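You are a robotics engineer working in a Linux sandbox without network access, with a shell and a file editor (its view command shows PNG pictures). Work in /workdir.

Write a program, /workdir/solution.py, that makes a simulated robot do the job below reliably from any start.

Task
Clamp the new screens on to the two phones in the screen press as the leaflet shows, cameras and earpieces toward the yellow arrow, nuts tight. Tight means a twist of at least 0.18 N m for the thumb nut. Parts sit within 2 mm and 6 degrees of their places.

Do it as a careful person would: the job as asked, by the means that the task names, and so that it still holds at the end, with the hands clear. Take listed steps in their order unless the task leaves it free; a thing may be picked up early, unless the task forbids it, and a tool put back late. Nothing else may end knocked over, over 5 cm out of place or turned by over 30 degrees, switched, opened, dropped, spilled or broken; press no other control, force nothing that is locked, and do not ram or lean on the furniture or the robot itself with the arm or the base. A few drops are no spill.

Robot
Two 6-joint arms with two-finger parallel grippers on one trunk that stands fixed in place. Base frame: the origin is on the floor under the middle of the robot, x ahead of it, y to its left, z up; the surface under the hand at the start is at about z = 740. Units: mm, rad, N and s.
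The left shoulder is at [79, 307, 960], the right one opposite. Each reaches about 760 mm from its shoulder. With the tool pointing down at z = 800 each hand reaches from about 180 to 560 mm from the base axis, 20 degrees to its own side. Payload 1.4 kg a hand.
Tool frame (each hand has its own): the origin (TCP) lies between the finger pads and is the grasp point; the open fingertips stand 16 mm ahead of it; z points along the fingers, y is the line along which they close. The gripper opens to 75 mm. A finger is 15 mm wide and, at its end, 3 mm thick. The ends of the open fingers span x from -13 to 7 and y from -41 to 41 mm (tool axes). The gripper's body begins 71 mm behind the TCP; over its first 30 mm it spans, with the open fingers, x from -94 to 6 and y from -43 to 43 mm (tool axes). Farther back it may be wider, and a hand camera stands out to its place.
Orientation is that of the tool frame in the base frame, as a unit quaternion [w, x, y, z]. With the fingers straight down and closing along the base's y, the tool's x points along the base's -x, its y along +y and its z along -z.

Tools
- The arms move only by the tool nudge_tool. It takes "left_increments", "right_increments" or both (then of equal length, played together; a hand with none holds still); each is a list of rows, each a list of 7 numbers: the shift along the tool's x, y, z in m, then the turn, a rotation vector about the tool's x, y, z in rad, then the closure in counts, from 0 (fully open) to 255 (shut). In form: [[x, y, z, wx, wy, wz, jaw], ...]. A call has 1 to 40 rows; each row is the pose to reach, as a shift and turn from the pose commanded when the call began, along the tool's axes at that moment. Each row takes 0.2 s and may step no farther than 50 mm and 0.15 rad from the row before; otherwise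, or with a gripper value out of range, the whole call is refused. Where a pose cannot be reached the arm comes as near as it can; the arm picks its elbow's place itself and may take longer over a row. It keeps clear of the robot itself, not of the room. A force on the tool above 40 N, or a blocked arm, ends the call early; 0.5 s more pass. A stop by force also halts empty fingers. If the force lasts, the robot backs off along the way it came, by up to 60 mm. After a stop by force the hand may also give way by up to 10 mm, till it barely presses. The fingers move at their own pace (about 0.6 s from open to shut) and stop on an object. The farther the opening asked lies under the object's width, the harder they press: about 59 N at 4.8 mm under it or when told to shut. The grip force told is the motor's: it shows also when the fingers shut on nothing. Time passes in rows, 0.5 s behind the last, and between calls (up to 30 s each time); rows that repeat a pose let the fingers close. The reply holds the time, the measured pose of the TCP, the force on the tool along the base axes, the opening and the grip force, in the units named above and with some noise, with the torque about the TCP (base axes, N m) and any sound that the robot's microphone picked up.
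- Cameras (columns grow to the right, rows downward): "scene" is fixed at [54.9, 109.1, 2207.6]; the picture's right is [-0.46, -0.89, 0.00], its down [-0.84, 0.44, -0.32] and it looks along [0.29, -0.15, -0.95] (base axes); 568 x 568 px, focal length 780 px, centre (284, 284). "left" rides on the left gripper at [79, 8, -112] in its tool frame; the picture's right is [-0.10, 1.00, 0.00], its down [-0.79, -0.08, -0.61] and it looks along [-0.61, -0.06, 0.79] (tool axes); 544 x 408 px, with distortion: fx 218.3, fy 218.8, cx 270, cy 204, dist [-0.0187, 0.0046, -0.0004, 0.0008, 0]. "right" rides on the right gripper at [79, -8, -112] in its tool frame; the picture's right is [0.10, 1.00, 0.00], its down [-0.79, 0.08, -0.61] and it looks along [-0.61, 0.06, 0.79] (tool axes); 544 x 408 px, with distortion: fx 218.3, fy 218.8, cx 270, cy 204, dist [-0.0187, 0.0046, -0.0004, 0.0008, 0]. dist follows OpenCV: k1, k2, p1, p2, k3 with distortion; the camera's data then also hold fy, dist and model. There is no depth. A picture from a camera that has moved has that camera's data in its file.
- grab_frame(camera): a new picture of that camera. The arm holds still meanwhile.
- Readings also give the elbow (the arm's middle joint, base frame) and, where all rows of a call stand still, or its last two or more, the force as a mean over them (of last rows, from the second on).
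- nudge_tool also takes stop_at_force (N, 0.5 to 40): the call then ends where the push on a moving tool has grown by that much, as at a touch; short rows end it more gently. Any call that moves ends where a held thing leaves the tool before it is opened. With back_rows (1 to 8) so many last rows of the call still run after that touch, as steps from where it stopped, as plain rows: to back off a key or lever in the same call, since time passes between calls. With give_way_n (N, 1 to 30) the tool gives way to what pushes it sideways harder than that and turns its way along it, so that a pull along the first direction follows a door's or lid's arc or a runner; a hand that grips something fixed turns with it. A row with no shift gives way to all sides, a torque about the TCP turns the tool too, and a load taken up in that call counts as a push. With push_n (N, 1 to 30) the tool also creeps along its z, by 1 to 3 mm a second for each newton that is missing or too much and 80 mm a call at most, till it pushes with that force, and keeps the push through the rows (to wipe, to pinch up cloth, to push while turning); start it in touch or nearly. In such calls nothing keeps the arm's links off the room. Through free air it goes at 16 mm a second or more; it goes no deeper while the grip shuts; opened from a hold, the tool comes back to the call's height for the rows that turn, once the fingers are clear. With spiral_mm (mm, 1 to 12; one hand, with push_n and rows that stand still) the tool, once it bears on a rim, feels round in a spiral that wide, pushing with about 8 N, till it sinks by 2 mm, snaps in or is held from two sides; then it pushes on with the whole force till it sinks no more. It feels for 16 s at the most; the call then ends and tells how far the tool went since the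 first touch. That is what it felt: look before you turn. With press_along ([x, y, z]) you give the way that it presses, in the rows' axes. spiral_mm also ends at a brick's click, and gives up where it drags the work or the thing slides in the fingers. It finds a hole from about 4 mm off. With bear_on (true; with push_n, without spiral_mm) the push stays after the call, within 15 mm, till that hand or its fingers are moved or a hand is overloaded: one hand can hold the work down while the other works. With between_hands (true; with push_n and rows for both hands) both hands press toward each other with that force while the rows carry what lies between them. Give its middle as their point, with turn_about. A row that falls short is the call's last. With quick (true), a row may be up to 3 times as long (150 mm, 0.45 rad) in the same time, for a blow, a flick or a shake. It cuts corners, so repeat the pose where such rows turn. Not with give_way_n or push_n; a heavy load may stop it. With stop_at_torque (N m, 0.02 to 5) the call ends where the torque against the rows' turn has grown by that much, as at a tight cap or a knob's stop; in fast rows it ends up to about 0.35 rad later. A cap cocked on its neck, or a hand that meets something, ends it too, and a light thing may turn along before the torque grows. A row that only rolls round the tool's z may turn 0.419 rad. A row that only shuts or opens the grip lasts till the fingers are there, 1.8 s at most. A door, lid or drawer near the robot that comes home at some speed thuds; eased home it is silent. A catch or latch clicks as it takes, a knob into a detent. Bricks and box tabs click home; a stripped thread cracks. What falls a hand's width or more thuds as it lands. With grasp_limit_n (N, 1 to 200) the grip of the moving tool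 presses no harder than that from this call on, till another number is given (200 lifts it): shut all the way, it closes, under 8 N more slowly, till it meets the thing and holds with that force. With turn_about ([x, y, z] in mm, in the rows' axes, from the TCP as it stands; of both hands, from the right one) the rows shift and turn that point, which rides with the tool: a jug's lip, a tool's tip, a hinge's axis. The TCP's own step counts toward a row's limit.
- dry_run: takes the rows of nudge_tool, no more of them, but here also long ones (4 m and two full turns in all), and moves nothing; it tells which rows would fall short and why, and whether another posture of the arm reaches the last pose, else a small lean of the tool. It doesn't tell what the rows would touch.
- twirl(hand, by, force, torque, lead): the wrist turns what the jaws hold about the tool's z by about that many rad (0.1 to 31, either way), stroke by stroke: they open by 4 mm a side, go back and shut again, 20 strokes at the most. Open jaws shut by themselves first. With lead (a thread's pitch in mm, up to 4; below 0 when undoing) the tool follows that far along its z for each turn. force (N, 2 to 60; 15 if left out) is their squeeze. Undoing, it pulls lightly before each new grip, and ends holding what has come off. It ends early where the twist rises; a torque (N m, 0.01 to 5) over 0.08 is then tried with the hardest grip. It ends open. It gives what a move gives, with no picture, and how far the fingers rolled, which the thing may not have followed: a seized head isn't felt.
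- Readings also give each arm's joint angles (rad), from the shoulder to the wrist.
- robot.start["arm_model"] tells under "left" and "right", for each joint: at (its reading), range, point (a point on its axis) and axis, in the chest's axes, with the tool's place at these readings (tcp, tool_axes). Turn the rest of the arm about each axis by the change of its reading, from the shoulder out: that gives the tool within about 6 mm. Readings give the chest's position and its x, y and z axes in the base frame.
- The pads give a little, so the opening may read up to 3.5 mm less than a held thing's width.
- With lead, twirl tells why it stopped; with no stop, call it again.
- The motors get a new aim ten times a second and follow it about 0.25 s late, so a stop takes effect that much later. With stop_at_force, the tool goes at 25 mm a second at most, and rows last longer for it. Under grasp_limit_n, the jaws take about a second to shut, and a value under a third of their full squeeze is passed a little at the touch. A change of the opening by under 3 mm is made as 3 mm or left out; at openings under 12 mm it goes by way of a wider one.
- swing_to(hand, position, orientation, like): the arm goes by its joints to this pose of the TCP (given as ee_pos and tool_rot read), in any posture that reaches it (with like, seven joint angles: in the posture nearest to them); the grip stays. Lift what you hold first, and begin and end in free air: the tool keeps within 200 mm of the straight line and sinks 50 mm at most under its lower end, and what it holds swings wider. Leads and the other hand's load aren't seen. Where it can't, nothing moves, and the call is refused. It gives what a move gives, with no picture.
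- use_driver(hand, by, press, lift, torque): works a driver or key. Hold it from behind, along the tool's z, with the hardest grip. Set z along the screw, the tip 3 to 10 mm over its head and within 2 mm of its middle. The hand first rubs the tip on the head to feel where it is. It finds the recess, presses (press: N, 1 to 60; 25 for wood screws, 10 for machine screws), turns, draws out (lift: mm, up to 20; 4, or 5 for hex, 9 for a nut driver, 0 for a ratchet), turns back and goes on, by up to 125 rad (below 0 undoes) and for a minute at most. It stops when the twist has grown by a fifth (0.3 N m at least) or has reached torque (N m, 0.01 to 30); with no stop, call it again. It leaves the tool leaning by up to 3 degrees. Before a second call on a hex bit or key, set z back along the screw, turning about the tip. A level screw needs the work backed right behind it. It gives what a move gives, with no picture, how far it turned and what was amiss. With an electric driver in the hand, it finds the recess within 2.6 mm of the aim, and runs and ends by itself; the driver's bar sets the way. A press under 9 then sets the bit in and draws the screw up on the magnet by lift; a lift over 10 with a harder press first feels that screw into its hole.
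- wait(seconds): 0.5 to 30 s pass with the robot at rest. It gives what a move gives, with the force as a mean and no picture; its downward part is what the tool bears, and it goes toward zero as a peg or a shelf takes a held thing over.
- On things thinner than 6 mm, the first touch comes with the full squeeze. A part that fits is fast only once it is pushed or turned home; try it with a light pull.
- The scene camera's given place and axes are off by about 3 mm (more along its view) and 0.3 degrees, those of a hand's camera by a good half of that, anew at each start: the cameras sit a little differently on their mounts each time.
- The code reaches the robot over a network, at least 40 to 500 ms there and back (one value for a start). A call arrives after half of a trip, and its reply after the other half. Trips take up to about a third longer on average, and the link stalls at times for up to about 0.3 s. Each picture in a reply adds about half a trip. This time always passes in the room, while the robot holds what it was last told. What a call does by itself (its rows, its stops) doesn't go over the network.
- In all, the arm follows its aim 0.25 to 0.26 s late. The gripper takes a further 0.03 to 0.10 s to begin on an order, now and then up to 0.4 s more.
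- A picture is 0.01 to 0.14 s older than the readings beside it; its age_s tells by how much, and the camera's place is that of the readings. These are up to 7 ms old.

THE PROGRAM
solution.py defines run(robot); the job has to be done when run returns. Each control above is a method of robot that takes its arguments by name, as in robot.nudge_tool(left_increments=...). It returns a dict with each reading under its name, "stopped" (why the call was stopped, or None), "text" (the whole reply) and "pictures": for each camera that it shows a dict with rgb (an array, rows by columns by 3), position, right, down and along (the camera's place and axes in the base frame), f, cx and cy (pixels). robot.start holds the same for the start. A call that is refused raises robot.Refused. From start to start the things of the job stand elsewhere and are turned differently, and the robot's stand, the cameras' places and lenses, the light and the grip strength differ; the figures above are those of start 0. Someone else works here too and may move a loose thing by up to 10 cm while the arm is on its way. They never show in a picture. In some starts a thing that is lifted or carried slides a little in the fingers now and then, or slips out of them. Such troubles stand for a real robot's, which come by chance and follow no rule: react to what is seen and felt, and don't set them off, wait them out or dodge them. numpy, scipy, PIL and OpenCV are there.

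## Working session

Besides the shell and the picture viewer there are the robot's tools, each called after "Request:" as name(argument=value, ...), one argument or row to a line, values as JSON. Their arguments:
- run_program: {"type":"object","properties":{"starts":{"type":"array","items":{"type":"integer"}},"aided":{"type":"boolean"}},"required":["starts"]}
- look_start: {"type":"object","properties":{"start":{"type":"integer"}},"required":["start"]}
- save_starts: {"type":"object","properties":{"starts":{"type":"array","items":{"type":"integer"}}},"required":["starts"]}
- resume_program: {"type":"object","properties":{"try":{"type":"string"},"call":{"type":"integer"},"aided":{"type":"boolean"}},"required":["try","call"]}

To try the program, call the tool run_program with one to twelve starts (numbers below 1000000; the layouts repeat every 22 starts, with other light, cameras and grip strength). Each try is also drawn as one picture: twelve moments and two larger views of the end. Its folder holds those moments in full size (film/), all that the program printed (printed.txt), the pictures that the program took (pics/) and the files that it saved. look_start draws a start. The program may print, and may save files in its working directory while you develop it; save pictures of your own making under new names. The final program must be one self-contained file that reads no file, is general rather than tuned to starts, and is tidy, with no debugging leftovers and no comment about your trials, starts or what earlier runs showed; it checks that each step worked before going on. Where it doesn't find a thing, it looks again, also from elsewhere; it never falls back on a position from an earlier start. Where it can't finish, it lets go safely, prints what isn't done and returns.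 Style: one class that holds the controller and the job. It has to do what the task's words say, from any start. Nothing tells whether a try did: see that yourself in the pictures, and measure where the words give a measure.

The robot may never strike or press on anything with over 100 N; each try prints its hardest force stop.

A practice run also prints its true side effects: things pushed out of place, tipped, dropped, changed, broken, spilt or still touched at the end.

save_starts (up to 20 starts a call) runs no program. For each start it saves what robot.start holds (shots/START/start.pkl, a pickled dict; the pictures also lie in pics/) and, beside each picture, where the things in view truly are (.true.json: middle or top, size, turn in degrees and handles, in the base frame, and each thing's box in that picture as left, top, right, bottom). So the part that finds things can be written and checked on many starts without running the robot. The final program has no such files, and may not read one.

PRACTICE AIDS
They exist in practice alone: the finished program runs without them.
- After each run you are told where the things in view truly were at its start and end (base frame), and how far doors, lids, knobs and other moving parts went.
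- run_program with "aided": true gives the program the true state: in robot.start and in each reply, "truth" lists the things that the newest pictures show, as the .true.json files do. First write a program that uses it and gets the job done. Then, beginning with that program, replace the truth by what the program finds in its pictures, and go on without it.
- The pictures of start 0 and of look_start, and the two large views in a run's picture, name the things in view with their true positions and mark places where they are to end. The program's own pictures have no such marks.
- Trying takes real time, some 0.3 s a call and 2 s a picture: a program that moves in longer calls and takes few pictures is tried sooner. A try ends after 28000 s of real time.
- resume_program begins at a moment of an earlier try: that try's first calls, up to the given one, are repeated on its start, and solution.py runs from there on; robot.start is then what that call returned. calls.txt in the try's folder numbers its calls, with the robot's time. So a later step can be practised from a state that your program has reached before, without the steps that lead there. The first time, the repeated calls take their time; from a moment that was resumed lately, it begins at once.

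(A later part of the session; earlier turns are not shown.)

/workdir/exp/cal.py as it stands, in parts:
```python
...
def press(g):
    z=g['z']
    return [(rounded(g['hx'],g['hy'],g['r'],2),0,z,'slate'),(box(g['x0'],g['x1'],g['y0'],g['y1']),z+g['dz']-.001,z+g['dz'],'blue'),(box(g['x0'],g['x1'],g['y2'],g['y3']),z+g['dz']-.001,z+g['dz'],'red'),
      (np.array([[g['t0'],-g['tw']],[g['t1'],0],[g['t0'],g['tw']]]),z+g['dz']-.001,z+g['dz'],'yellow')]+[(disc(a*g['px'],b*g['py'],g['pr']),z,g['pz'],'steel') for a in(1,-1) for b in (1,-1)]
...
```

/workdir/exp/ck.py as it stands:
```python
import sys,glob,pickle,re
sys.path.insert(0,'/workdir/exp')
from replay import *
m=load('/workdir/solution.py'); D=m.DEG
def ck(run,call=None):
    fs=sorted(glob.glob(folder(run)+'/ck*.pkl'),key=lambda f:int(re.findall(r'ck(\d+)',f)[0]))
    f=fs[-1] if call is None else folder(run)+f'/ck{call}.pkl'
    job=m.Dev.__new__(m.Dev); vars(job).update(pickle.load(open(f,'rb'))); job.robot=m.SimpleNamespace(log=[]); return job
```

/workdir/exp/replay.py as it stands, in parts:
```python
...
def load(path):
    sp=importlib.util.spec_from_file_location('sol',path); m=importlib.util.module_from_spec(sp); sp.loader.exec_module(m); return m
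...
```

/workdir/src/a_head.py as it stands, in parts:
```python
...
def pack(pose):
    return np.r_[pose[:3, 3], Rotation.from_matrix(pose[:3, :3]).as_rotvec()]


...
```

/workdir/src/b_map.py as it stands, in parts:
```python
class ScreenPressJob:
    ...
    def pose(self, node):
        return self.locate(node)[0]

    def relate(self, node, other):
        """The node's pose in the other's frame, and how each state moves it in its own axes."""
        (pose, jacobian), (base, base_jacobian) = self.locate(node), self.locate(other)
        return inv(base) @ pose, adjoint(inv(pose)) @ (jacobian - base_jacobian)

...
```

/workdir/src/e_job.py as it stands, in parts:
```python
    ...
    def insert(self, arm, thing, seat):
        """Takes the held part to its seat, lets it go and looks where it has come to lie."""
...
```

View /workdir/v/a.png

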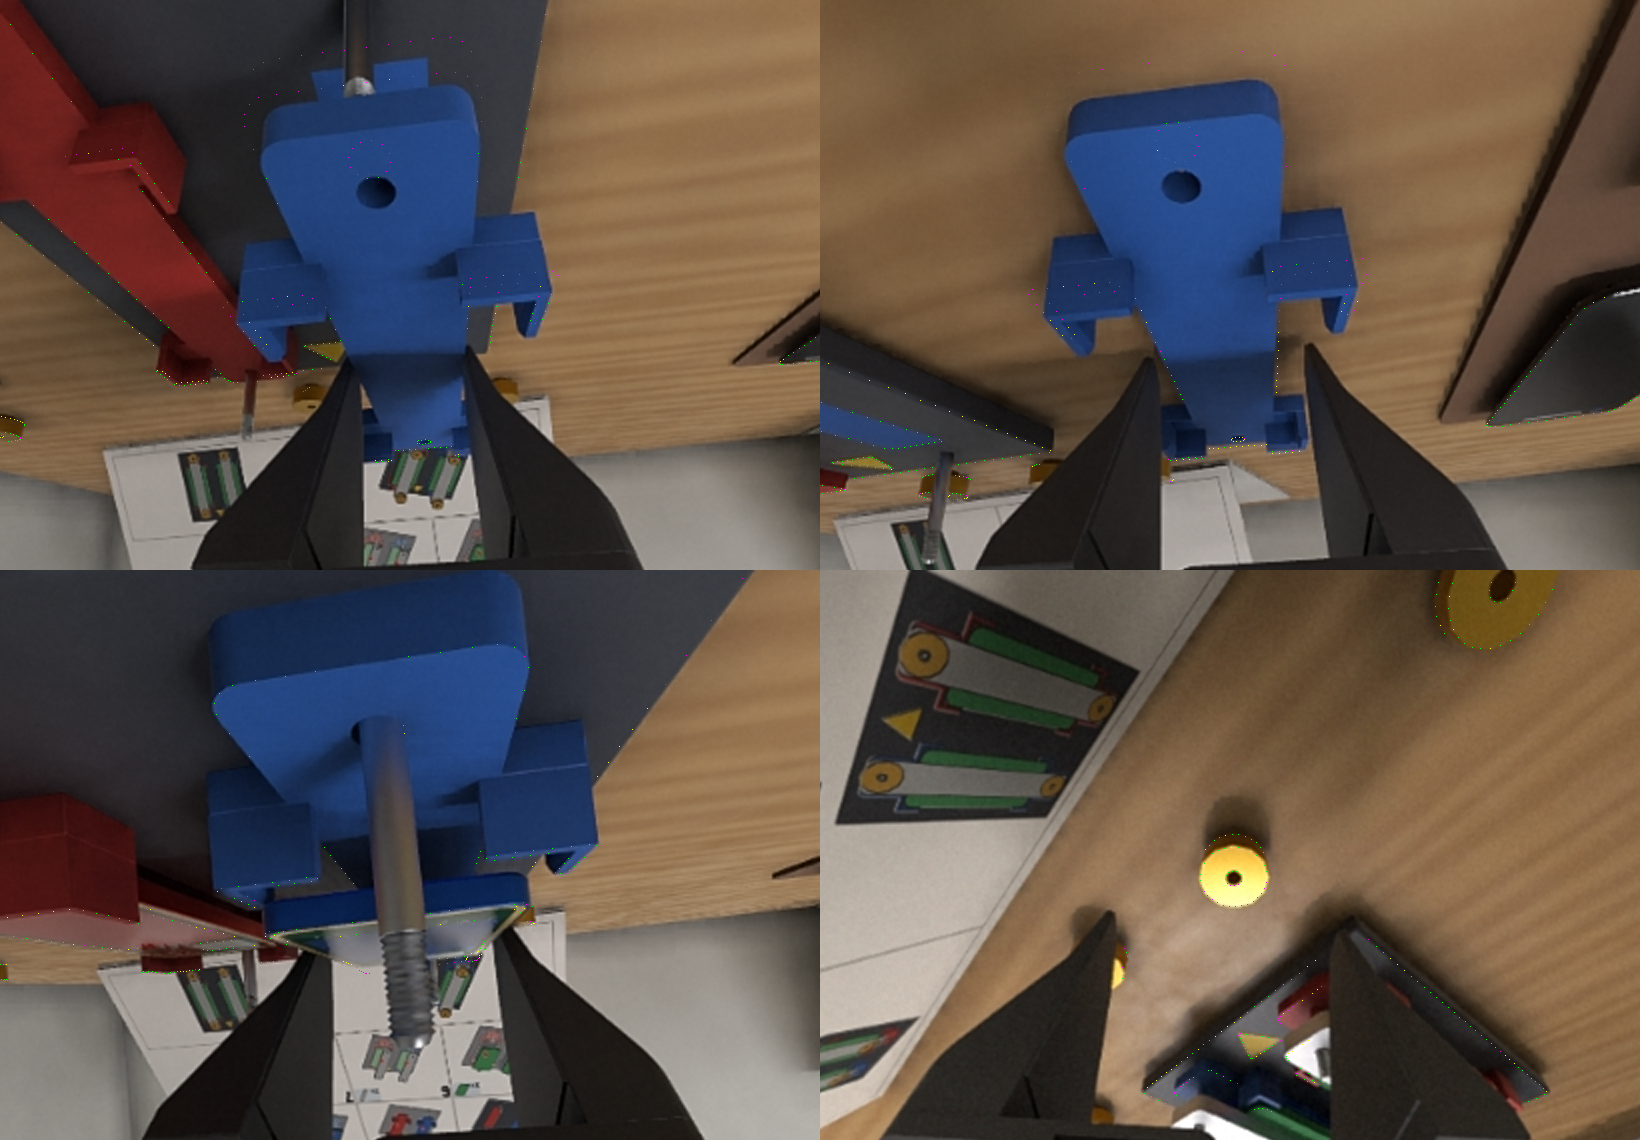

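```bash
cd /workdir && awk -F'[][]' '$2>=129 && $2<=207' runs/026_start36/dev.txt | grep -v drive | sed 's/see .*bluph[^ ]* //; s/ *see bluph/ bluph/' | awk 'NR<26 || NR%6==0' | cut -c1-190; grep -n "" runs/026_start36/dev.txt | awk -F'[][]' '$2>=139 && $2<=160' | grep drive | cut -c1-150
```

```text
[129]       see pre:0.94/1 redpho:0.86/1 redmou:0.97/0 blumou:0.97/0 whiscr:0.99/0 nut:0.97/0 blascr:0.87/1 
[129] SEATED red phone [-0.3 -0.5  0.2 -0.1  0.4  0.1] F [array([-0.2,  0.2, -2.1]), array([3.4, 1.4, 1.2])]
[129] PICK blue phone left lean 30 cost 30 [-5.4  0.  16.9] at [480.2 188.9 746.8]
[132]       blascr:0.96/1 pad:1.00/0 blumou:0.89/0 nut:0.87/0 nut:0.79/0 
[134]       pad:1.00/0 blascr:0.97/0 blumou:0.84/0 nut:0.63/0 nut:0.61/0 
[134]    servo tool [-0.4 -0.3  0.6 -0.  -0.4 -0.3] 0.8
[135]    jaws 0 55.4 16.2
[136]       blascr:0.97/0 pad:1.00/0 blumou:0.65/0 nut:0.62/0 nut:0.64/0 [ -4.4   0.   15.4  -0.6 149.4   0.2]
[139]       blumou:0.92/1 redmou:0.97/0 redpho:0.96/1 blascr:0.99/0 whiscr:0.89/0 nut:0.65/0 [ -4.3   0.   15.3  -0.6 149.4   0.2]
[141]       blumou:0.94/0 redmou:0.94/0 redpho:0.97/0 blascr:0.96/0 nut:0.73/0 [ -4.3   0.   15.3  -0.6 149.4   0.2]
[141]    servo blue phone [-1.2  0.4  0.7  0.1 -0.1  0.2] 0.9
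[143]       blumou:0.96/0 redmou:0.89/0 redpho:0.93/0 nut:0.85/0 blascr:0.99/0 nut:0.56/0 [ -4.5  -0.   15.2  -0.5 148.4   0.4]
[143]    servo blue phone [ 1.9 -3.5 10.9 -0.8  0.3 -0.1] 6.0
[145]       blumou:0.96/1 redmou:0.94/0 redpho:0.93/0 nut:0.85/0 blascr:0.96/1 whiscr:0.88/0 [ -4.7  -0.   15.   -0.5 147.3   0.5]
[145]    servo blue phone [ 2.3 -3.8 10.9 -0.9  0.3 -0.6] 6.3
[147]       blumou:0.87/1 redmou:0.96/0 redpho:0.95/0 nut:0.86/0 blascr:1.00/0 nut:0.73/0 [ -4.9  -0.1  14.8  -0.4 146.2   0.9]
[147]    servo blue phone [ 2.3 -3.6 10.9 -1.   0.3 -0.4] 6.1
[149]       blumou:1.00/1 redmou:0.95/0 redpho:0.92/0 blascr:0.96/0 nut:0.63/0 [ -5.1  -0.1  14.8  -0.3 145.1   1. ]
[149]    servo blue phone [ 2.9 -3.3 10.9 -0.7  0.3 -0.1] 6.0
[151]       blumou:1.00/1 redmou:0.99/0 redpho:0.93/0 blascr:0.99/0 nut:0.61/0 [ -5.3  -0.1  14.6  -0.3 144.1   1.2]
[151]    servo blue phone [ 3.  -3.5 11.  -0.5  0.3 -0.2] 6.1
[153]       blumou:0.96/1 redmou:0.98/0 redpho:0.94/0 blascr:0.88/0 nut:0.67/0 [ -5.4  -0.2  14.4  -0.2 143.    1.3]
[153]    servo blue phone [ 3.1 -3.6 11.  -0.6  0.3 -0.1] 6.1
[155]       blumou:0.94/1 redmou:0.99/0 redpho:0.96/0 blascr:0.96/0 nut:0.71/0 [ -5.6  -0.2  14.2  -0.1 141.9   1.4]
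[155]    servo blue phone [ 3.  -3.3 11.  -0.6  0.2 -0.2] 6.1
[161]       blumou:0.91/1 redmou:0.92/0 redpho:0.89/0 blascr:0.99/0 nut:0.80/0 [ -6.2  -0.2  13.4   0.  138.2   1.9]
[167]       blumou:0.95/0 redmou:0.89/0 redpho:0.91/0 blascr:0.95/0 nut:0.83/1 [ -6.7  -0.2  12.6   0.4 134.4   2.1]
[173]       blumou:0.87/0 redmou:0.94/0 redpho:0.84/0 blascr:0.99/0 nut:0.93/0 [ -6.1   0.   11.9   0.4 131.    1.8]
[179]       blumou:0.94/0 redmou:0.86/1 redpho:0.71/0 blascr:0.99/1 nut:0.85/1 [ -5.8  -0.1  11.5   0.7 129.4   2.1]
[185]    servo blue phone [-1.6  1.5 -7.1 -0.1  0.7  0.1] 2.4
[191]    servo blue phone [-1.9  5.3 -3.6  1.1  0.8  0.3] 4.1
[197]    servo blue phone [-3.4  3.1 -4.4  0.7  0.7  0.1] 2.6
[203]    servo blue phone [-0.2  0.8 -1.   0.1  0.2 -0.1] 0.6
225:[140]       drive l 10 want [  2  40 -53  17  -4   6] miss [-1 -4  4  2  2 -3] sag [ 0 -6  1 -8  3 -2]
228:[142]       drive l 10 want [  1  28  10 -39  -4   4] miss [ -2 -16  -7   7  -2  -2] sag [ 1 -4 -1 -9  2 -1]
231:[144]       drive l 10 want [ -2   1  44 -42  15   4] miss [ -1 -17  -3  -1  -7   7] sag [  1   1   2 -11   3   0]
234:[146]       drive l 10 want [ -2   3  40 -37  19  -4] miss [ -1 -20   1  -1  -3   3] sag [  2   6   3 -11   6  -2]
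237:[148]       drive l 10 want [ -3   6  35 -34  20  -2] miss [ -2 -15 -11   9  -1   0] sag [  2  11   3 -10   7  -3]
240:[150]       drive l 10 want [ -3   1  45 -43  14   3] miss [ -1 -11 -20  18   2   0] sag [  3  16   7 -14   7  -3]
243:[152]       drive l 10 want [ -2  -1  50 -49  11   1] miss [ -1 -13 -13  10  -1   0] sag [  3  20  12 -19   6  -3]
246:[154]       drive l 10 want [ -2   1  47 -47  12   3] miss [ -1 -18  -4   3  -1   2] sag [  3  20  17 -20   7  -3]
249:[156]       drive l 10 want [ -3   5  39 -41  13   1] miss [ -1 -20   2  -4  -1  -1] sag [  4  20  18 -20   7  -4]
252:[158]       drive l 10 want [ -3   9  31 -33  14   5] miss [ -2 -19  -3   1   1  -1] sag [  4  20  17 -19   7  -4]
255:[160]       drive l 10 want [ -3   8  35 -39  12   5] miss [ -3 -18  -2  -3  10  -4] sag [  5  20  18 -19   7  -3]
```

```bash
cd /workdir && head -30 runs/026_start38/dev.txt | grep -v cand | cut -c1-220; grep -v cand runs/026_start38/dev.txt | head -24 | cut -c1-250; ls runs/026_start38 runs/026_start38/film
```

```text
[1]       drive l 2 want [  0 -17  18 -19   0   0] miss [ 1  0  0 -2  0 -1] sag [0 0 0 0 0 0]
[3]       drive l 21 want [1088 -265  472 -211    9  584] miss [ 2 -7 -1  0 14  1] sag [0 0 0 0 0 0]
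[4]       drive r 2 want [0 0 0 0 0 0] miss [-1  0  1 -1  2 -1] sag [0 0 0 0 0 0]
[6]       drive r 11 want [-353  189 -288   18  -20 -353] miss [-1  0 13  0 -1  3] sag [0 0 0 0 0 0]
[7]       see  
[8]       drive r 12 want [  52 -426  479   74   -5   59] miss [ 0 -2 -6 -7 -2  0] sag [0 0 0 0 0 0]
[9]       see pre:1.00/2 whiscr:1.00/0 redmou:0.90/0 
[1]       drive l 2 want [  0 -17  18 -19   0   0] miss [ 1  0  0 -2  0 -1] sag [0 0 0 0 0 0]
[3]       drive l 21 want [1088 -265  472 -211    9  584] miss [ 2 -7 -1  0 14  1] sag [0 0 0 0 0 0]
[4]       drive r 2 want [0 0 0 0 0 0] miss [-1  0  1 -1  2 -1] sag [0 0 0 0 0 0]
[6]       drive r 11 want [-353  189 -288   18  -20 -353] miss [-1  0 13  0 -1  3] sag [0 0 0 0 0 0]
[7]       see  
[8]       drive r 12 want [  52 -426  479   74   -5   59] miss [ 0 -2 -6 -7 -2  0] sag [0 0 0 0 0 0]
[9]       see pre:1.00/2 whiscr:1.00/0 redmou:0.90/0 
[10]       drive r 16 want [ -89  632 -765 -235  -20 -138] miss [ 1 -2  8  0  0  3] sag [0 0 0 0 0 0]
[11]       see pre:0.97/1 redmou:0.95/0 whiscr:1.00/0 nut:0.98/0 nut:0.98/0 
[12]       drive r 18 want [-649 -536  841   69   30 -141] miss [ 351  157 -289 -132  227 -116] sag [0 0 0 0 0 0]
[12] TROUBLE stopped in row 13 (right hand): the arm was blocked (forearm on something outside); the commanded pose is now the measured one
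[13]       drive r 2 want [0 0 0 0 0 0] miss [  1   2  -1   3 -19  13] sag [0 0 0 0 0 0]
[14]       drive r 2 want [0 0 0 0 0 0] miss [ 0  0  0  1 -2  1] sag [0 0 0 0 0 0]
[16]       drive r 10 want [ 314  179 -275  269 -217  267] miss [-3  5  4  2  3  1] sag [0 0 0 0 0 0]
[17]       see pre:0.98/0 redmou:0.89/0 redpho:0.90/0 whiscr:1.00/0 pad:1.00/0 
[18]       drive r 12 want [  61 -426  483   24    8   53] miss [ 2 -5 -4 -6  1  2] sag [0 0 0 0 0 0]
[19]       see pre:1.00/1 redpho:0.99/0 pad:1.00/0 redmou:0.86/0 whiscr:1.00/0 
[20]       drive r 17 want [ -76  637 -775 -236  -33  -86] miss [0 2 2 2 1 1] sag [0 0 0 0 0 0]
[21]       see pre:0.97/1 redmou:0.92/0 whiscr:0.98/0 nut:0.99/0 nut:0.96/0 
[22]       drive r 18 want [-648 -552  851   81   28 -136] miss [ 352  181 -321 -140  222 -114] sag [0 0 0 0 0 0]
[22] TROUBLE stopped in row 12 (right hand): the arm was blocked (hand on something outside); the commanded pose is now the measured one
[23]       drive r 2 want [0 0 0 0 0 0] miss [  1   2  -2   1 -10  10] sag [0 0 0 0 0 0]
[24]       drive r 2 want [0 0 0 0 0 0] miss [0 0 0 0 0 0] sag [0 0 0 0 0 0]
[26]       drive r 11 want [-353 -179  319  142 -215  104] miss [ 343  132 -254 -147  211 -106] sag [0 0 0 0 0 0]
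runs/026_start38:
calls.txt
dev.txt
film
film.png
log.pkl
pics
printed.txt
solution.py

runs/026_start38/film:
00_0s.png
01_8s.png
02_14s.png
03_21s.png
04_27s.png
05_34s.png
06_34s.png
07_40s.png
08_45s.png
09_51s.png
10_57s.png
11_62s.png
```

View /workdir/runs/026_start38/film.png

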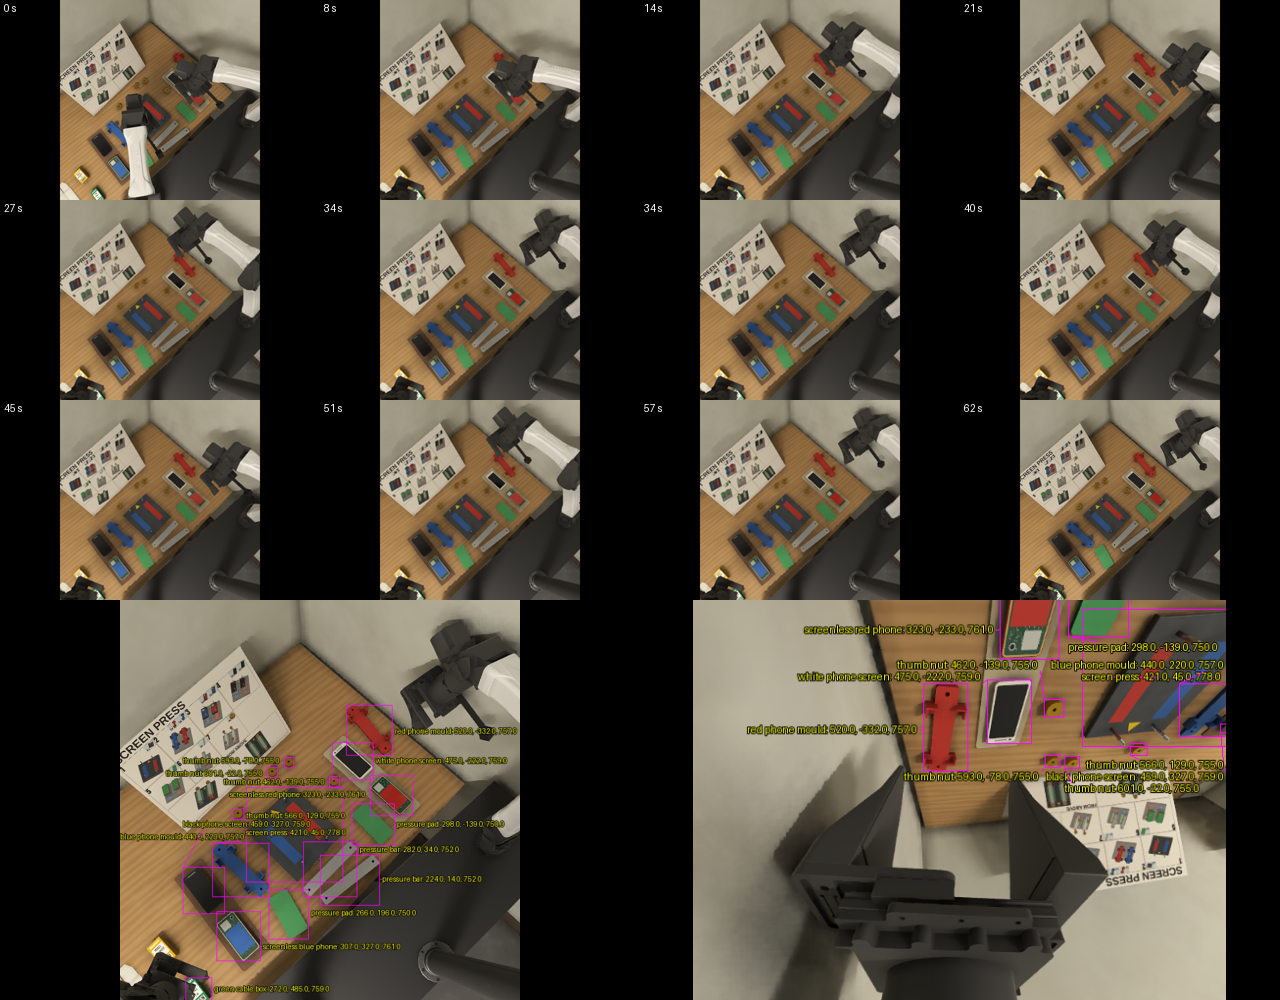

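```bash
cd /workdir && python3 - <<'E'
import json,cv2,numpy as np
ims=[cv2.resize(cv2.imread(f'shots/{i}/pics/000_scene.png'),(330,330),interpolation=cv2.INTER_AREA) for i in range(22)]
for i,im in enumerate(ims): cv2.putText(im,str(i),(5,20),0,.7,(0,255,255),2)
ims+=[ims[0]*0]*2
cv2.imwrite('v/b.png',np.vstack([np.hstack(ims[i:i+6]) for i in range(0,24,6)]))
for i in range(22):
    names={}
    for c in ('scene','right','left'):
        for u in json.load(open(f'shots/{i}/pics/000_{c}.true.json'))['things']:
            if not any(k in u['name'] for k in ('press','phone','nut')): names[u['name']]=np.round(u.get('centre',[0,0,0])).astype(int).tolist()
    print(i,len(names),list(names.items())[:3])
E
```

```text
0 1 [('return box right front ear', [368, 414, 742])]
1 1 [('brown parts mat', [437, 39, 748])]
2 1 [('brown parts mat', [359, 149, 740])]
3 1 [('beige parts mat', [330, -452, 752])]
4 1 [('return box right front ear', [436, 378, 735])]
5 1 [('beige parts mat', [355, -440, 755])]
6 1 [('beige parts mat', [322, -423, 740])]
7 1 [('green cable box', [351, 342, 751])]
8 1 [('green cable box', [476, 331, 757])]
9 1 [('green cable box', [409, 338, 745])]
10 1 [('return box right front ear', [446, 379, 734])]
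11 1 [('green cable box', [314, 377, 752])]
12 1 [('brown parts mat', [386, 143, 746])]
13 1 [('green cable box', [357, 364, 756])]
14 1 [('return box right front ear', [411, 428, 740])]
15 1 [('beige parts mat', [396, -331, 751])]
16 1 [('beige parts mat', [399, -228, 743])]
17 1 [('brown parts mat', [487, 181, 743])]
18 1 [('beige parts mat', [359, -520, 749])]
19 1 [('beige parts mat', [451, -375, 747])]
20 1 [('brown parts mat', [348, 238, 748])]
21 1 [('green cable box', [431, 356, 750])]
```

View /workdir/v/b.png

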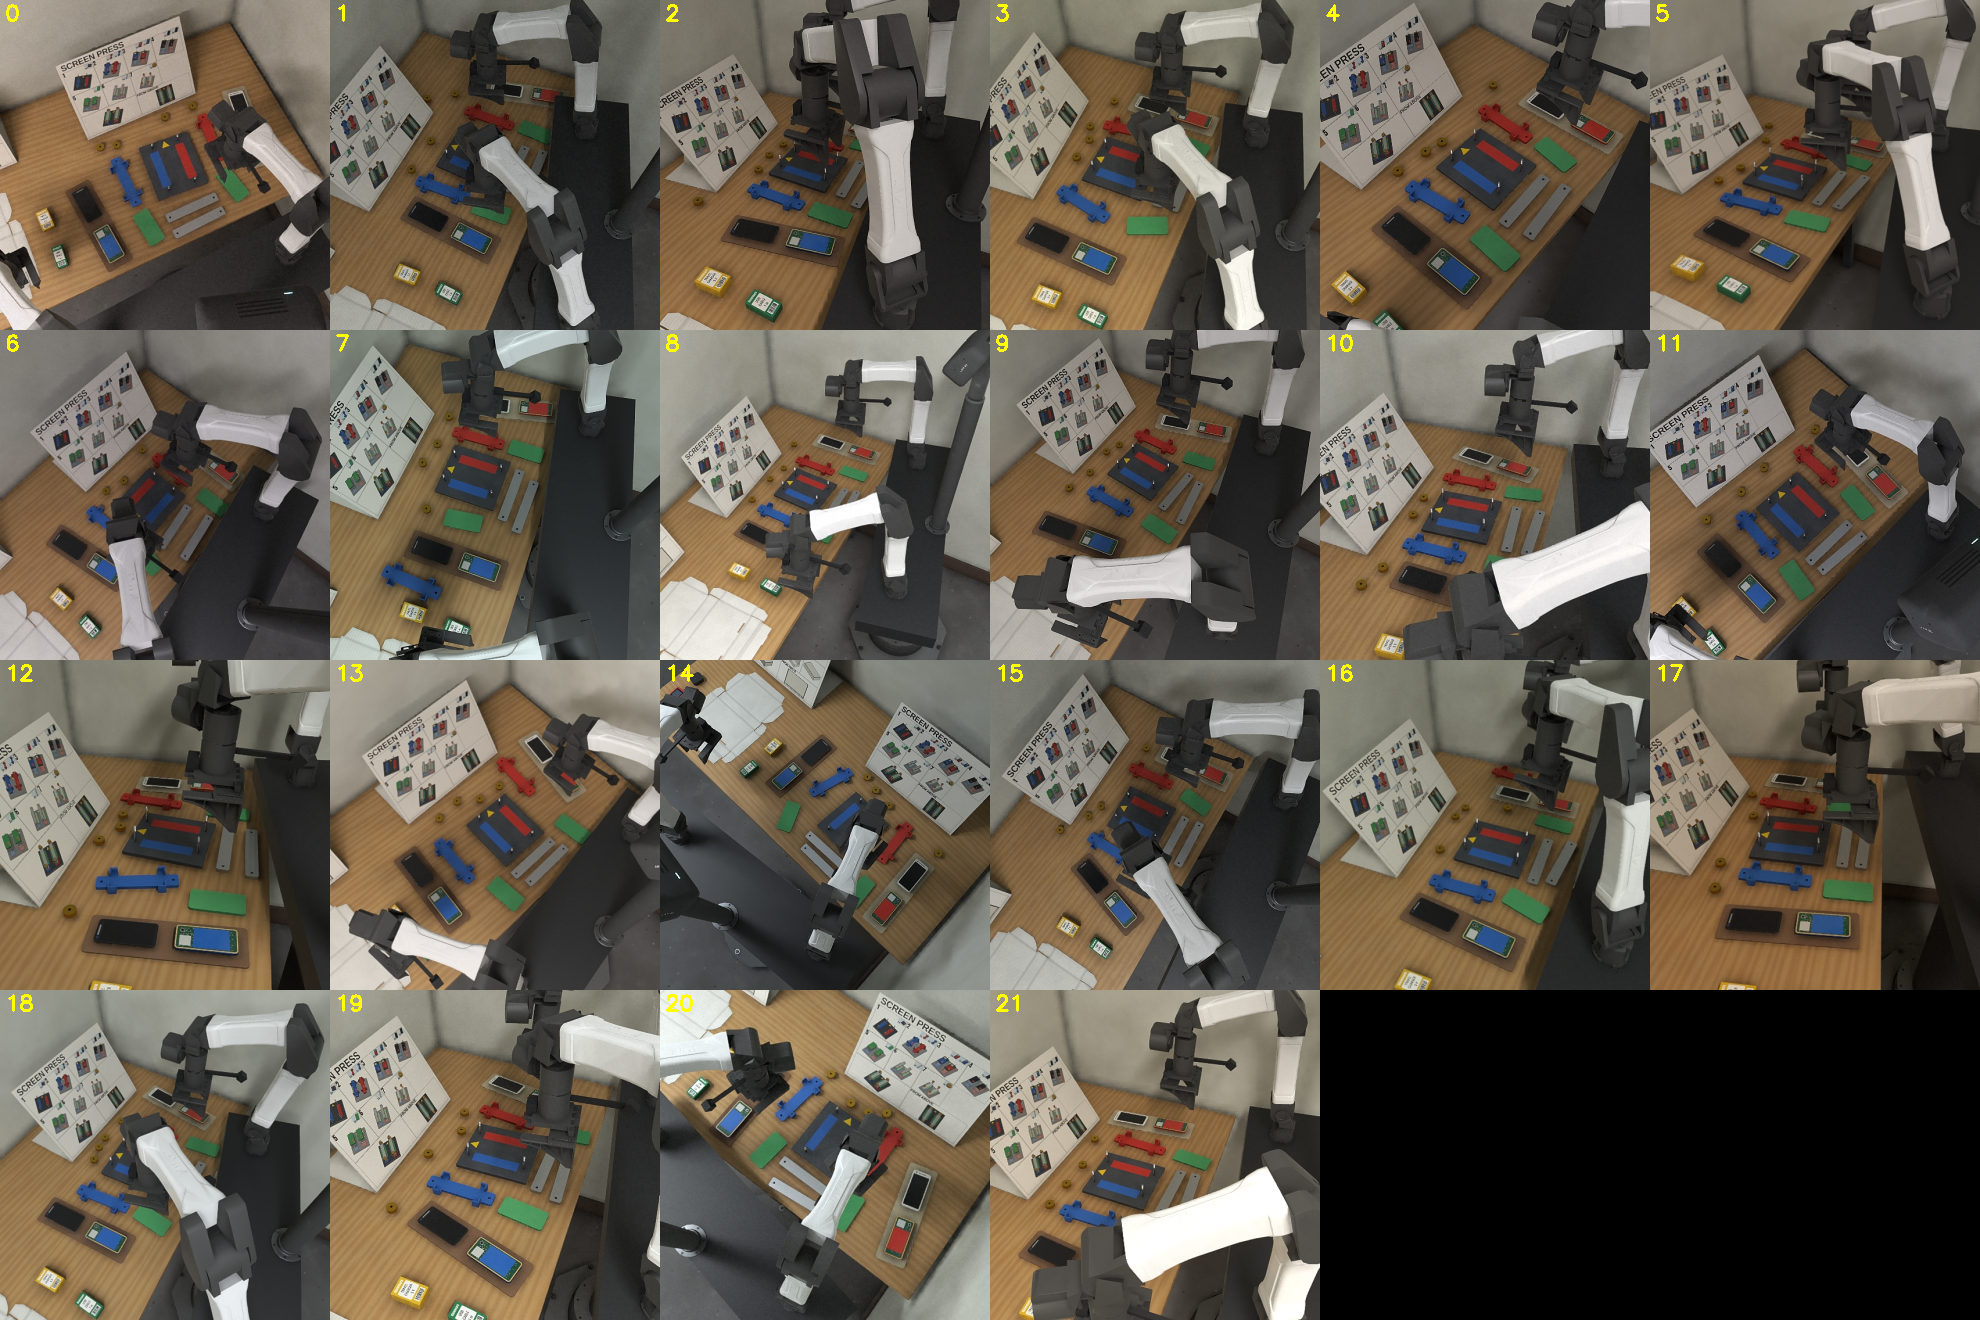

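```bash
cd /workdir && cat /tmp/q1a.txt; time python3 exp/ov.py 026_start29:413,482,492,500; awk -F'[][]' '$2>=479 && $2<=500' runs/026_start29/dev.txt | grep -v drive | grep -v "None" | cut -c1-130 | head -50
```

```text
[479]       see pre:0.96/0 nut:0.98/0 bar:1.00/0 blumou:0.87/0 bar:1.00/0 redmou:0.85/0 pad:1.00/0 
[479] SEATED nut [-0.7 -0.4  0.6  0.  -0.  -0.1] F [array([-0.5, -0.4, -2. ]), array([2.8, 1. , 0.6])]
[479] PICK nut left lean 20 cost 16 [-2.9  2.1 22.4] at [517.6  26.4 725.8]
[482]       see bar:1.00/0 blumou:0.95/0 pad:0.96/0 bar:0.89/0 pad:1.00/0 nut:0.98/0 
[482] TROUBLE the nut is not where it was
[485]       see nut:0.97/7M nut:0.98/4 
[485]   cand nut [ 505. -165.    0.] 1.00 0.43 1
[485]   cand nut [ 505. -165.    0.] 1.00 0.54 4
[485]   cand nut [ 499. -153.   12.] 1.00 0.37 2
[485]   cand nut [ 493. -141.   24.] 1.00 0.23 9
[485]   cand nut [ 490. -129.   36.] 1.00 0.41 0
[487]       see  
[489]       see bar:0.90/0 nut:0.90/2M nut:1.00/2M 
[489]   cand nut [ 511. -168.    0.] 0.84 0.62 1
[489]   cand nut [ 511. -168.    0.] 0.84 0.70 1
[489]   cand nut [ 505. -150.   12.] 0.70 0.39 2
[489]   cand nut [ 502. -132.   24.] 0.61 0.53 5
[489]   cand nut [ 496. -117.   36.] 0.59 0.57 5
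[489] PICK nut right lean 15 cost 13 [-2.7  0.  22.3] at [ 511.9 -168.2  721.6]
[492]       see pre:0.96/0 bar:0.91/0 redmou:0.95/0 bar:0.94/0 blumou:0.90/0 pad:0.94/0 
[492] TROUBLE the nut is not where it was
[495]       see pre:0.86/0 blumou:0.85/0 nut:0.89/2M nut:0.90/2M 
[495]   cand nut [ 505. -171.    0.] 0.77 0.58 0
[495]   cand nut [ 505. -171.    0.] 0.77 0.66 10
[495]   cand nut [ 478. -123.    0.] 1.00 0.16 5
[495]   cand nut [ 502. -171.   12.] 0.80 0.60 1
[495]   cand nut [ 475. -126.   12.] 1.00 0.25 1
[495]   cand nut [ 502. -171.   24.] 0.86 0.45 1
[495]   cand nut [ 499. -171.   36.] 0.84 0.56 3
[497]       see pre:0.78/1 bar:1.00/0 redmou:0.81/0 bar:0.94/0 pad:1.00/0 
[497]   cand nut [ 505. -171.    0.] 1.00 0.38 0
[497]   cand nut [448. 294.   0.] 1.00 0.54 4
[497]   cand nut [484. 285.   0.] 1.00 0.57 4
[497]   cand nut [ 505. -171.    0.] 1.00 0.41 0
[497]   cand nut [448. 294.   0.] 1.00 0.60 3
[497]   cand nut [484. 285.   0.] 1.00 0.53 3
[497]   cand nut [ 505. -174.   12.] 1.00 0.30 1
[497]   cand nut [448. 264.  12.] 1.00 0.50 6
[497]   cand nut [484. 261.  12.] 1.00 0.67 8
[497]   cand nut [ 502. -174.   24.] 1.00 0.34 4
[497]   cand nut [448. 267.  24.] 1.00 0.55 2
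[497]   cand nut [481. 234.  24.] 1.00 0.69 6
[497]   cand nut [451. 237.  24.] 1.00 0.59 5
[497]   cand nut [ 499. -177.   36.] 1.00 0.30 6
[497]   cand nut [451. 237.  36.] 1.00 0.64 1
[497]   cand nut [478. 210.  36.] 1.00 0.66 4
[497]   cand nut [481. 237.  36.] 1.00 0.75 3
[497] PICK nut left lean 5 cost 1 [-0.9  0.  21.5] at [481.4 238.6 761. ]
[500]       see  
[500] TROUBLE the nut is not where it was
real	0m54.627s
user	0m55.199s
sys	0m0.116s
```

View /workdir/v/a.png

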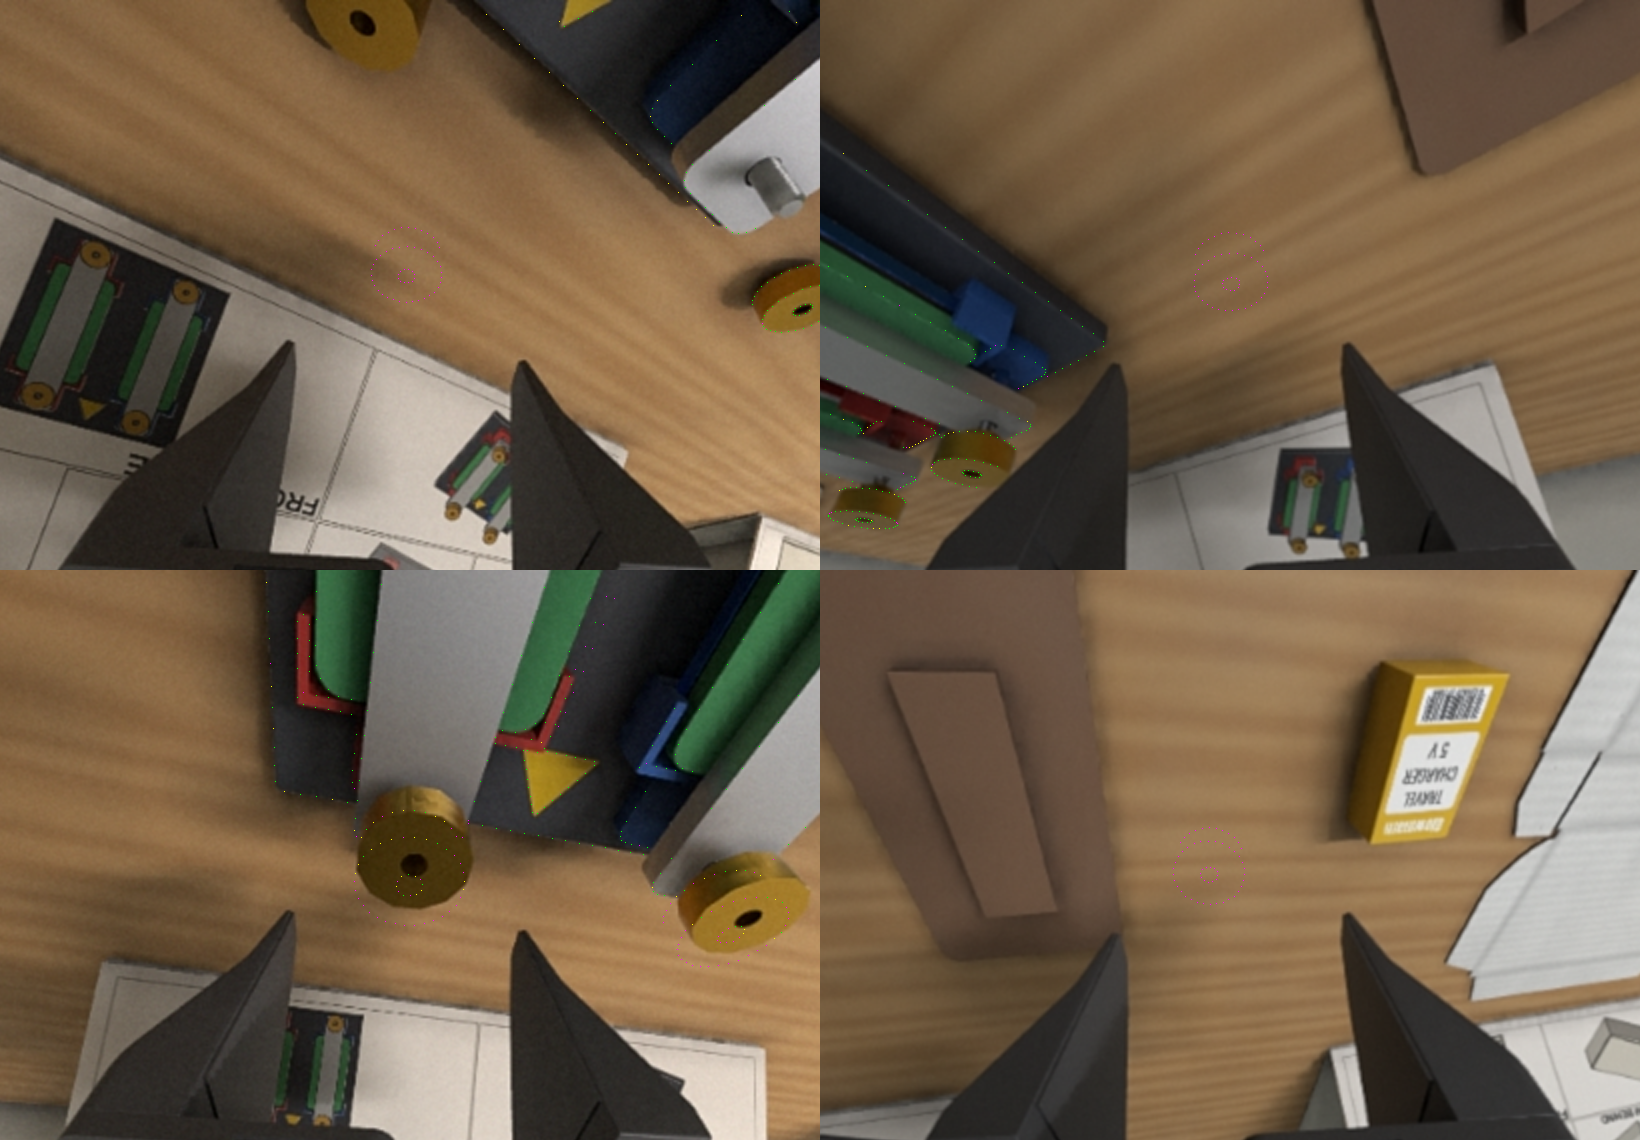

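```bash
cd /workdir && cat > /tmp/d3.py <<'E'
import sys,json; sys.path.insert(0,'/workdir/exp')
from ck import *
print([np.round(u['centre']).tolist() for u in json.load(open('/workdir/shots/7/pics/000_scene.true.json'))['things'] if 'nut' in u['name'] or 'screen press' in u['name']])
for c in (14,141,296,302,326,344,368,411,418,458,479,489,497):
    j=ck('026_start29',c); print(c,j.press.local[:2,3].round(),[j.relate(n,j.table)[0][:3,3].round().astype(int).tolist() for n in j.nuts], round(j.pose(j.table)[2,3],1),(m.pack(j.pose(j.table))[3:]/D).round(1))
E
python3 /tmp/d3.py; grep -E "see .*M" runs/026_start29/dev.txt | awk -F'[][]' '$2<=480' | cut -c1-160; cat /tmp/q1a.txt
```

```text
[[397.0, -122.0, 771.0], [573.0, -141.0, 747.0], [520.0, 14.0, 747.0], [542.0, -219.0, 747.0], [527.0, -332.0, 747.0]]
14 [ 401. -122.] [[547, -218, 0], [521, 15, 0], [534, -331, 0], [577, -139, 0]] 732.8 [-0.1 -0.  -0. ]
141 [ 398. -115.] [[546, -208, 0], [518, 26, 0], [543, -324, 0], [575, -129, 0]] 730.6 [-0.   0.2 -0. ]
296 [ 398. -113.] [[546, -207, 0], [517, 27, 0], [535, -321, 0], [575, -127, 0]] 731.0 [ 0.   0.4 -0. ]
302 [ 398. -113.] [[546, -207, 0], [517, 27, 0], [535, -321, 0], [575, -127, 0]] 730.8 [ 0.   0.4 -0. ]
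326 [ 398. -114.] [[547, -207, 0], [517, 26, 0], [535, -321, 0], [574, -127, 0]] 730.5 [ 0.   0.4 -0. ]
344 [ 398. -114.] [[566, -130, 13], [517, 26, 0], [535, -321, 0], [574, -127, 0]] 730.4 [ 0.   0.5 -0. ]
368 [ 398. -113.] [[471, -170, 54], [517, 26, 0], [535, -321, 0], [574, -127, 0]] 730.7 [ 0.   0.5 -0. ]
411 [ 398. -113.] [[471, -170, 54], [517, 26, 0], [313, -148, 54], [574, -127, 0]] 730.6 [ 0.   0.5 -0. ]
418 [ 398. -113.] [[471, -170, 54], [517, 26, 0], [313, -148, 54], [517, 24, 2]] 730.6 [ 0.   0.5 -0. ]
458 [ 398. -113.] [[471, -170, 54], [518, 26, 0], [312, -147, 54], [518, 25, 1]] 730.2 [ 0.   0.5 -0. ]
479 [ 398. -113.] [[471, -170, 54], [518, 26, 0], [313, -148, 54], [484, -79, 54]] 730.1 [-0.   0.5 -0. ]
489 [ 399. -113.] [[478, -170, 54], [512, -168, -5], [313, -148, 54], [490, -79, 54]] 730.8 [-0.   0.5 -0. ]
497 [ 398. -113.] [[472, -169, 54], [481, 239, 34], [313, -148, 54], [484, -78, 54]] 730.7 [ 0.   0.5 -0. ]
[44]       see blumou:0.81/11 blascr:0.98/4M pad:1.00/4 nut:0.97/0 nut:0.81/1 
[46]       see blumou:0.92/8 blascr:0.93/0 nut:0.76/3M 
[48]       see blumou:0.97/2 blascr:0.97/3M nut:0.69/0 
[54]       see blumou:0.91/0 redmou:0.72/11M pad:0.97/5 blascr:0.99/1 nut:0.98/1 whiscr:0.57/2 nut:0.92/4M [   3.1   -0.1   18.1 -178.3   -0.1   23.2]
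[56]       see pre:0.88/2 blumou:0.95/0 redmou:0.75/1M pad:0.97/0 blascr:0.96/2 nut:0.99/0 nut:0.96/1M [   3.1   -0.1   18.2 -178.3   -0.1   23.2]
[58]       see pre:0.96/2 blumou:0.93/0 redmou:0.95/8M pad:1.00/0 blascr:0.96/1 nut:0.99/0 whiscr:0.94/2 [   3.2   -0.1   18.2 -178.3   -0.1   23.5]
[64]       see pre:0.97/0 blumou:0.93/0M redmou:0.95/0 pad:0.99/1 blascr:0.78/0 nut:0.99/0 nut:0.93/0 [   3.2   -0.1   18.2 -178.4   -0.1   23. ]
[125]       see whiscr:0.99/38 redpho:0.73/16M blupho:0.85/3M nut:0.99/7M nut:0.95/4 
[127]       see whiscr:1.00/25 redpho:0.81/22M blumou:0.66/1 
[132]       see pre:0.84/0 whiscr:0.99/0 redmou:0.93/1 blumou:0.94/0 blupho:0.95/2M pad:1.00/0 pad:1.00/0 [ -3.8  -0.2  17.1   0.2 175.7   0.9]
[149]       see blascr:0.77/4 pad:1.00/1M blumou:0.97/1 nut:1.00/0 nut:0.73/1 nut:0.75/1 
[154]       see blascr:0.84/0M blumou:0.86/1 blupho:0.94/0 redmou:0.88/1 whiscr:1.00/0 pad:1.00/0 nut:0.99/0 [ -2.9   0.1  16.4   0.1 164.9   0.4]
[164]       see blascr:0.90/0M blumou:0.94/0 redmou:0.84/0 whiscr:1.00/0 pad:1.00/0 nut:0.98/0 nut:0.82/0 [ -2.2   0.2  16.8  -0.3 165.3   0.1]
[210]       see pre:0.98/1 pad:1.00/1 blumou:0.97/0 redmou:0.90/0 whiscr:1.00/0 nut:0.77/0 nut:0.95/4M 
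[258]       see pre:0.87/0 bar:1.00/0M redmou:0.84/0 pad:1.00/0 blumou:0.92/0 pad:0.91/0 nut:0.97/0 [ -2.4  -0.1  16.9   0.1 172.5   0.8]
[391]       see pre:1.00/0 nut:0.98/0 bar:1.00/0M redmou:0.89/0 bar:1.00/0 blumou:0.84/0 pad:1.00/0 [   0.1    0.2   20.9 -103.6  141.9    4.3]
```

```bash
cd /workdir && python3 exp/ov.py 026_start29:485,487,489,495
```

```text
(no output)
```

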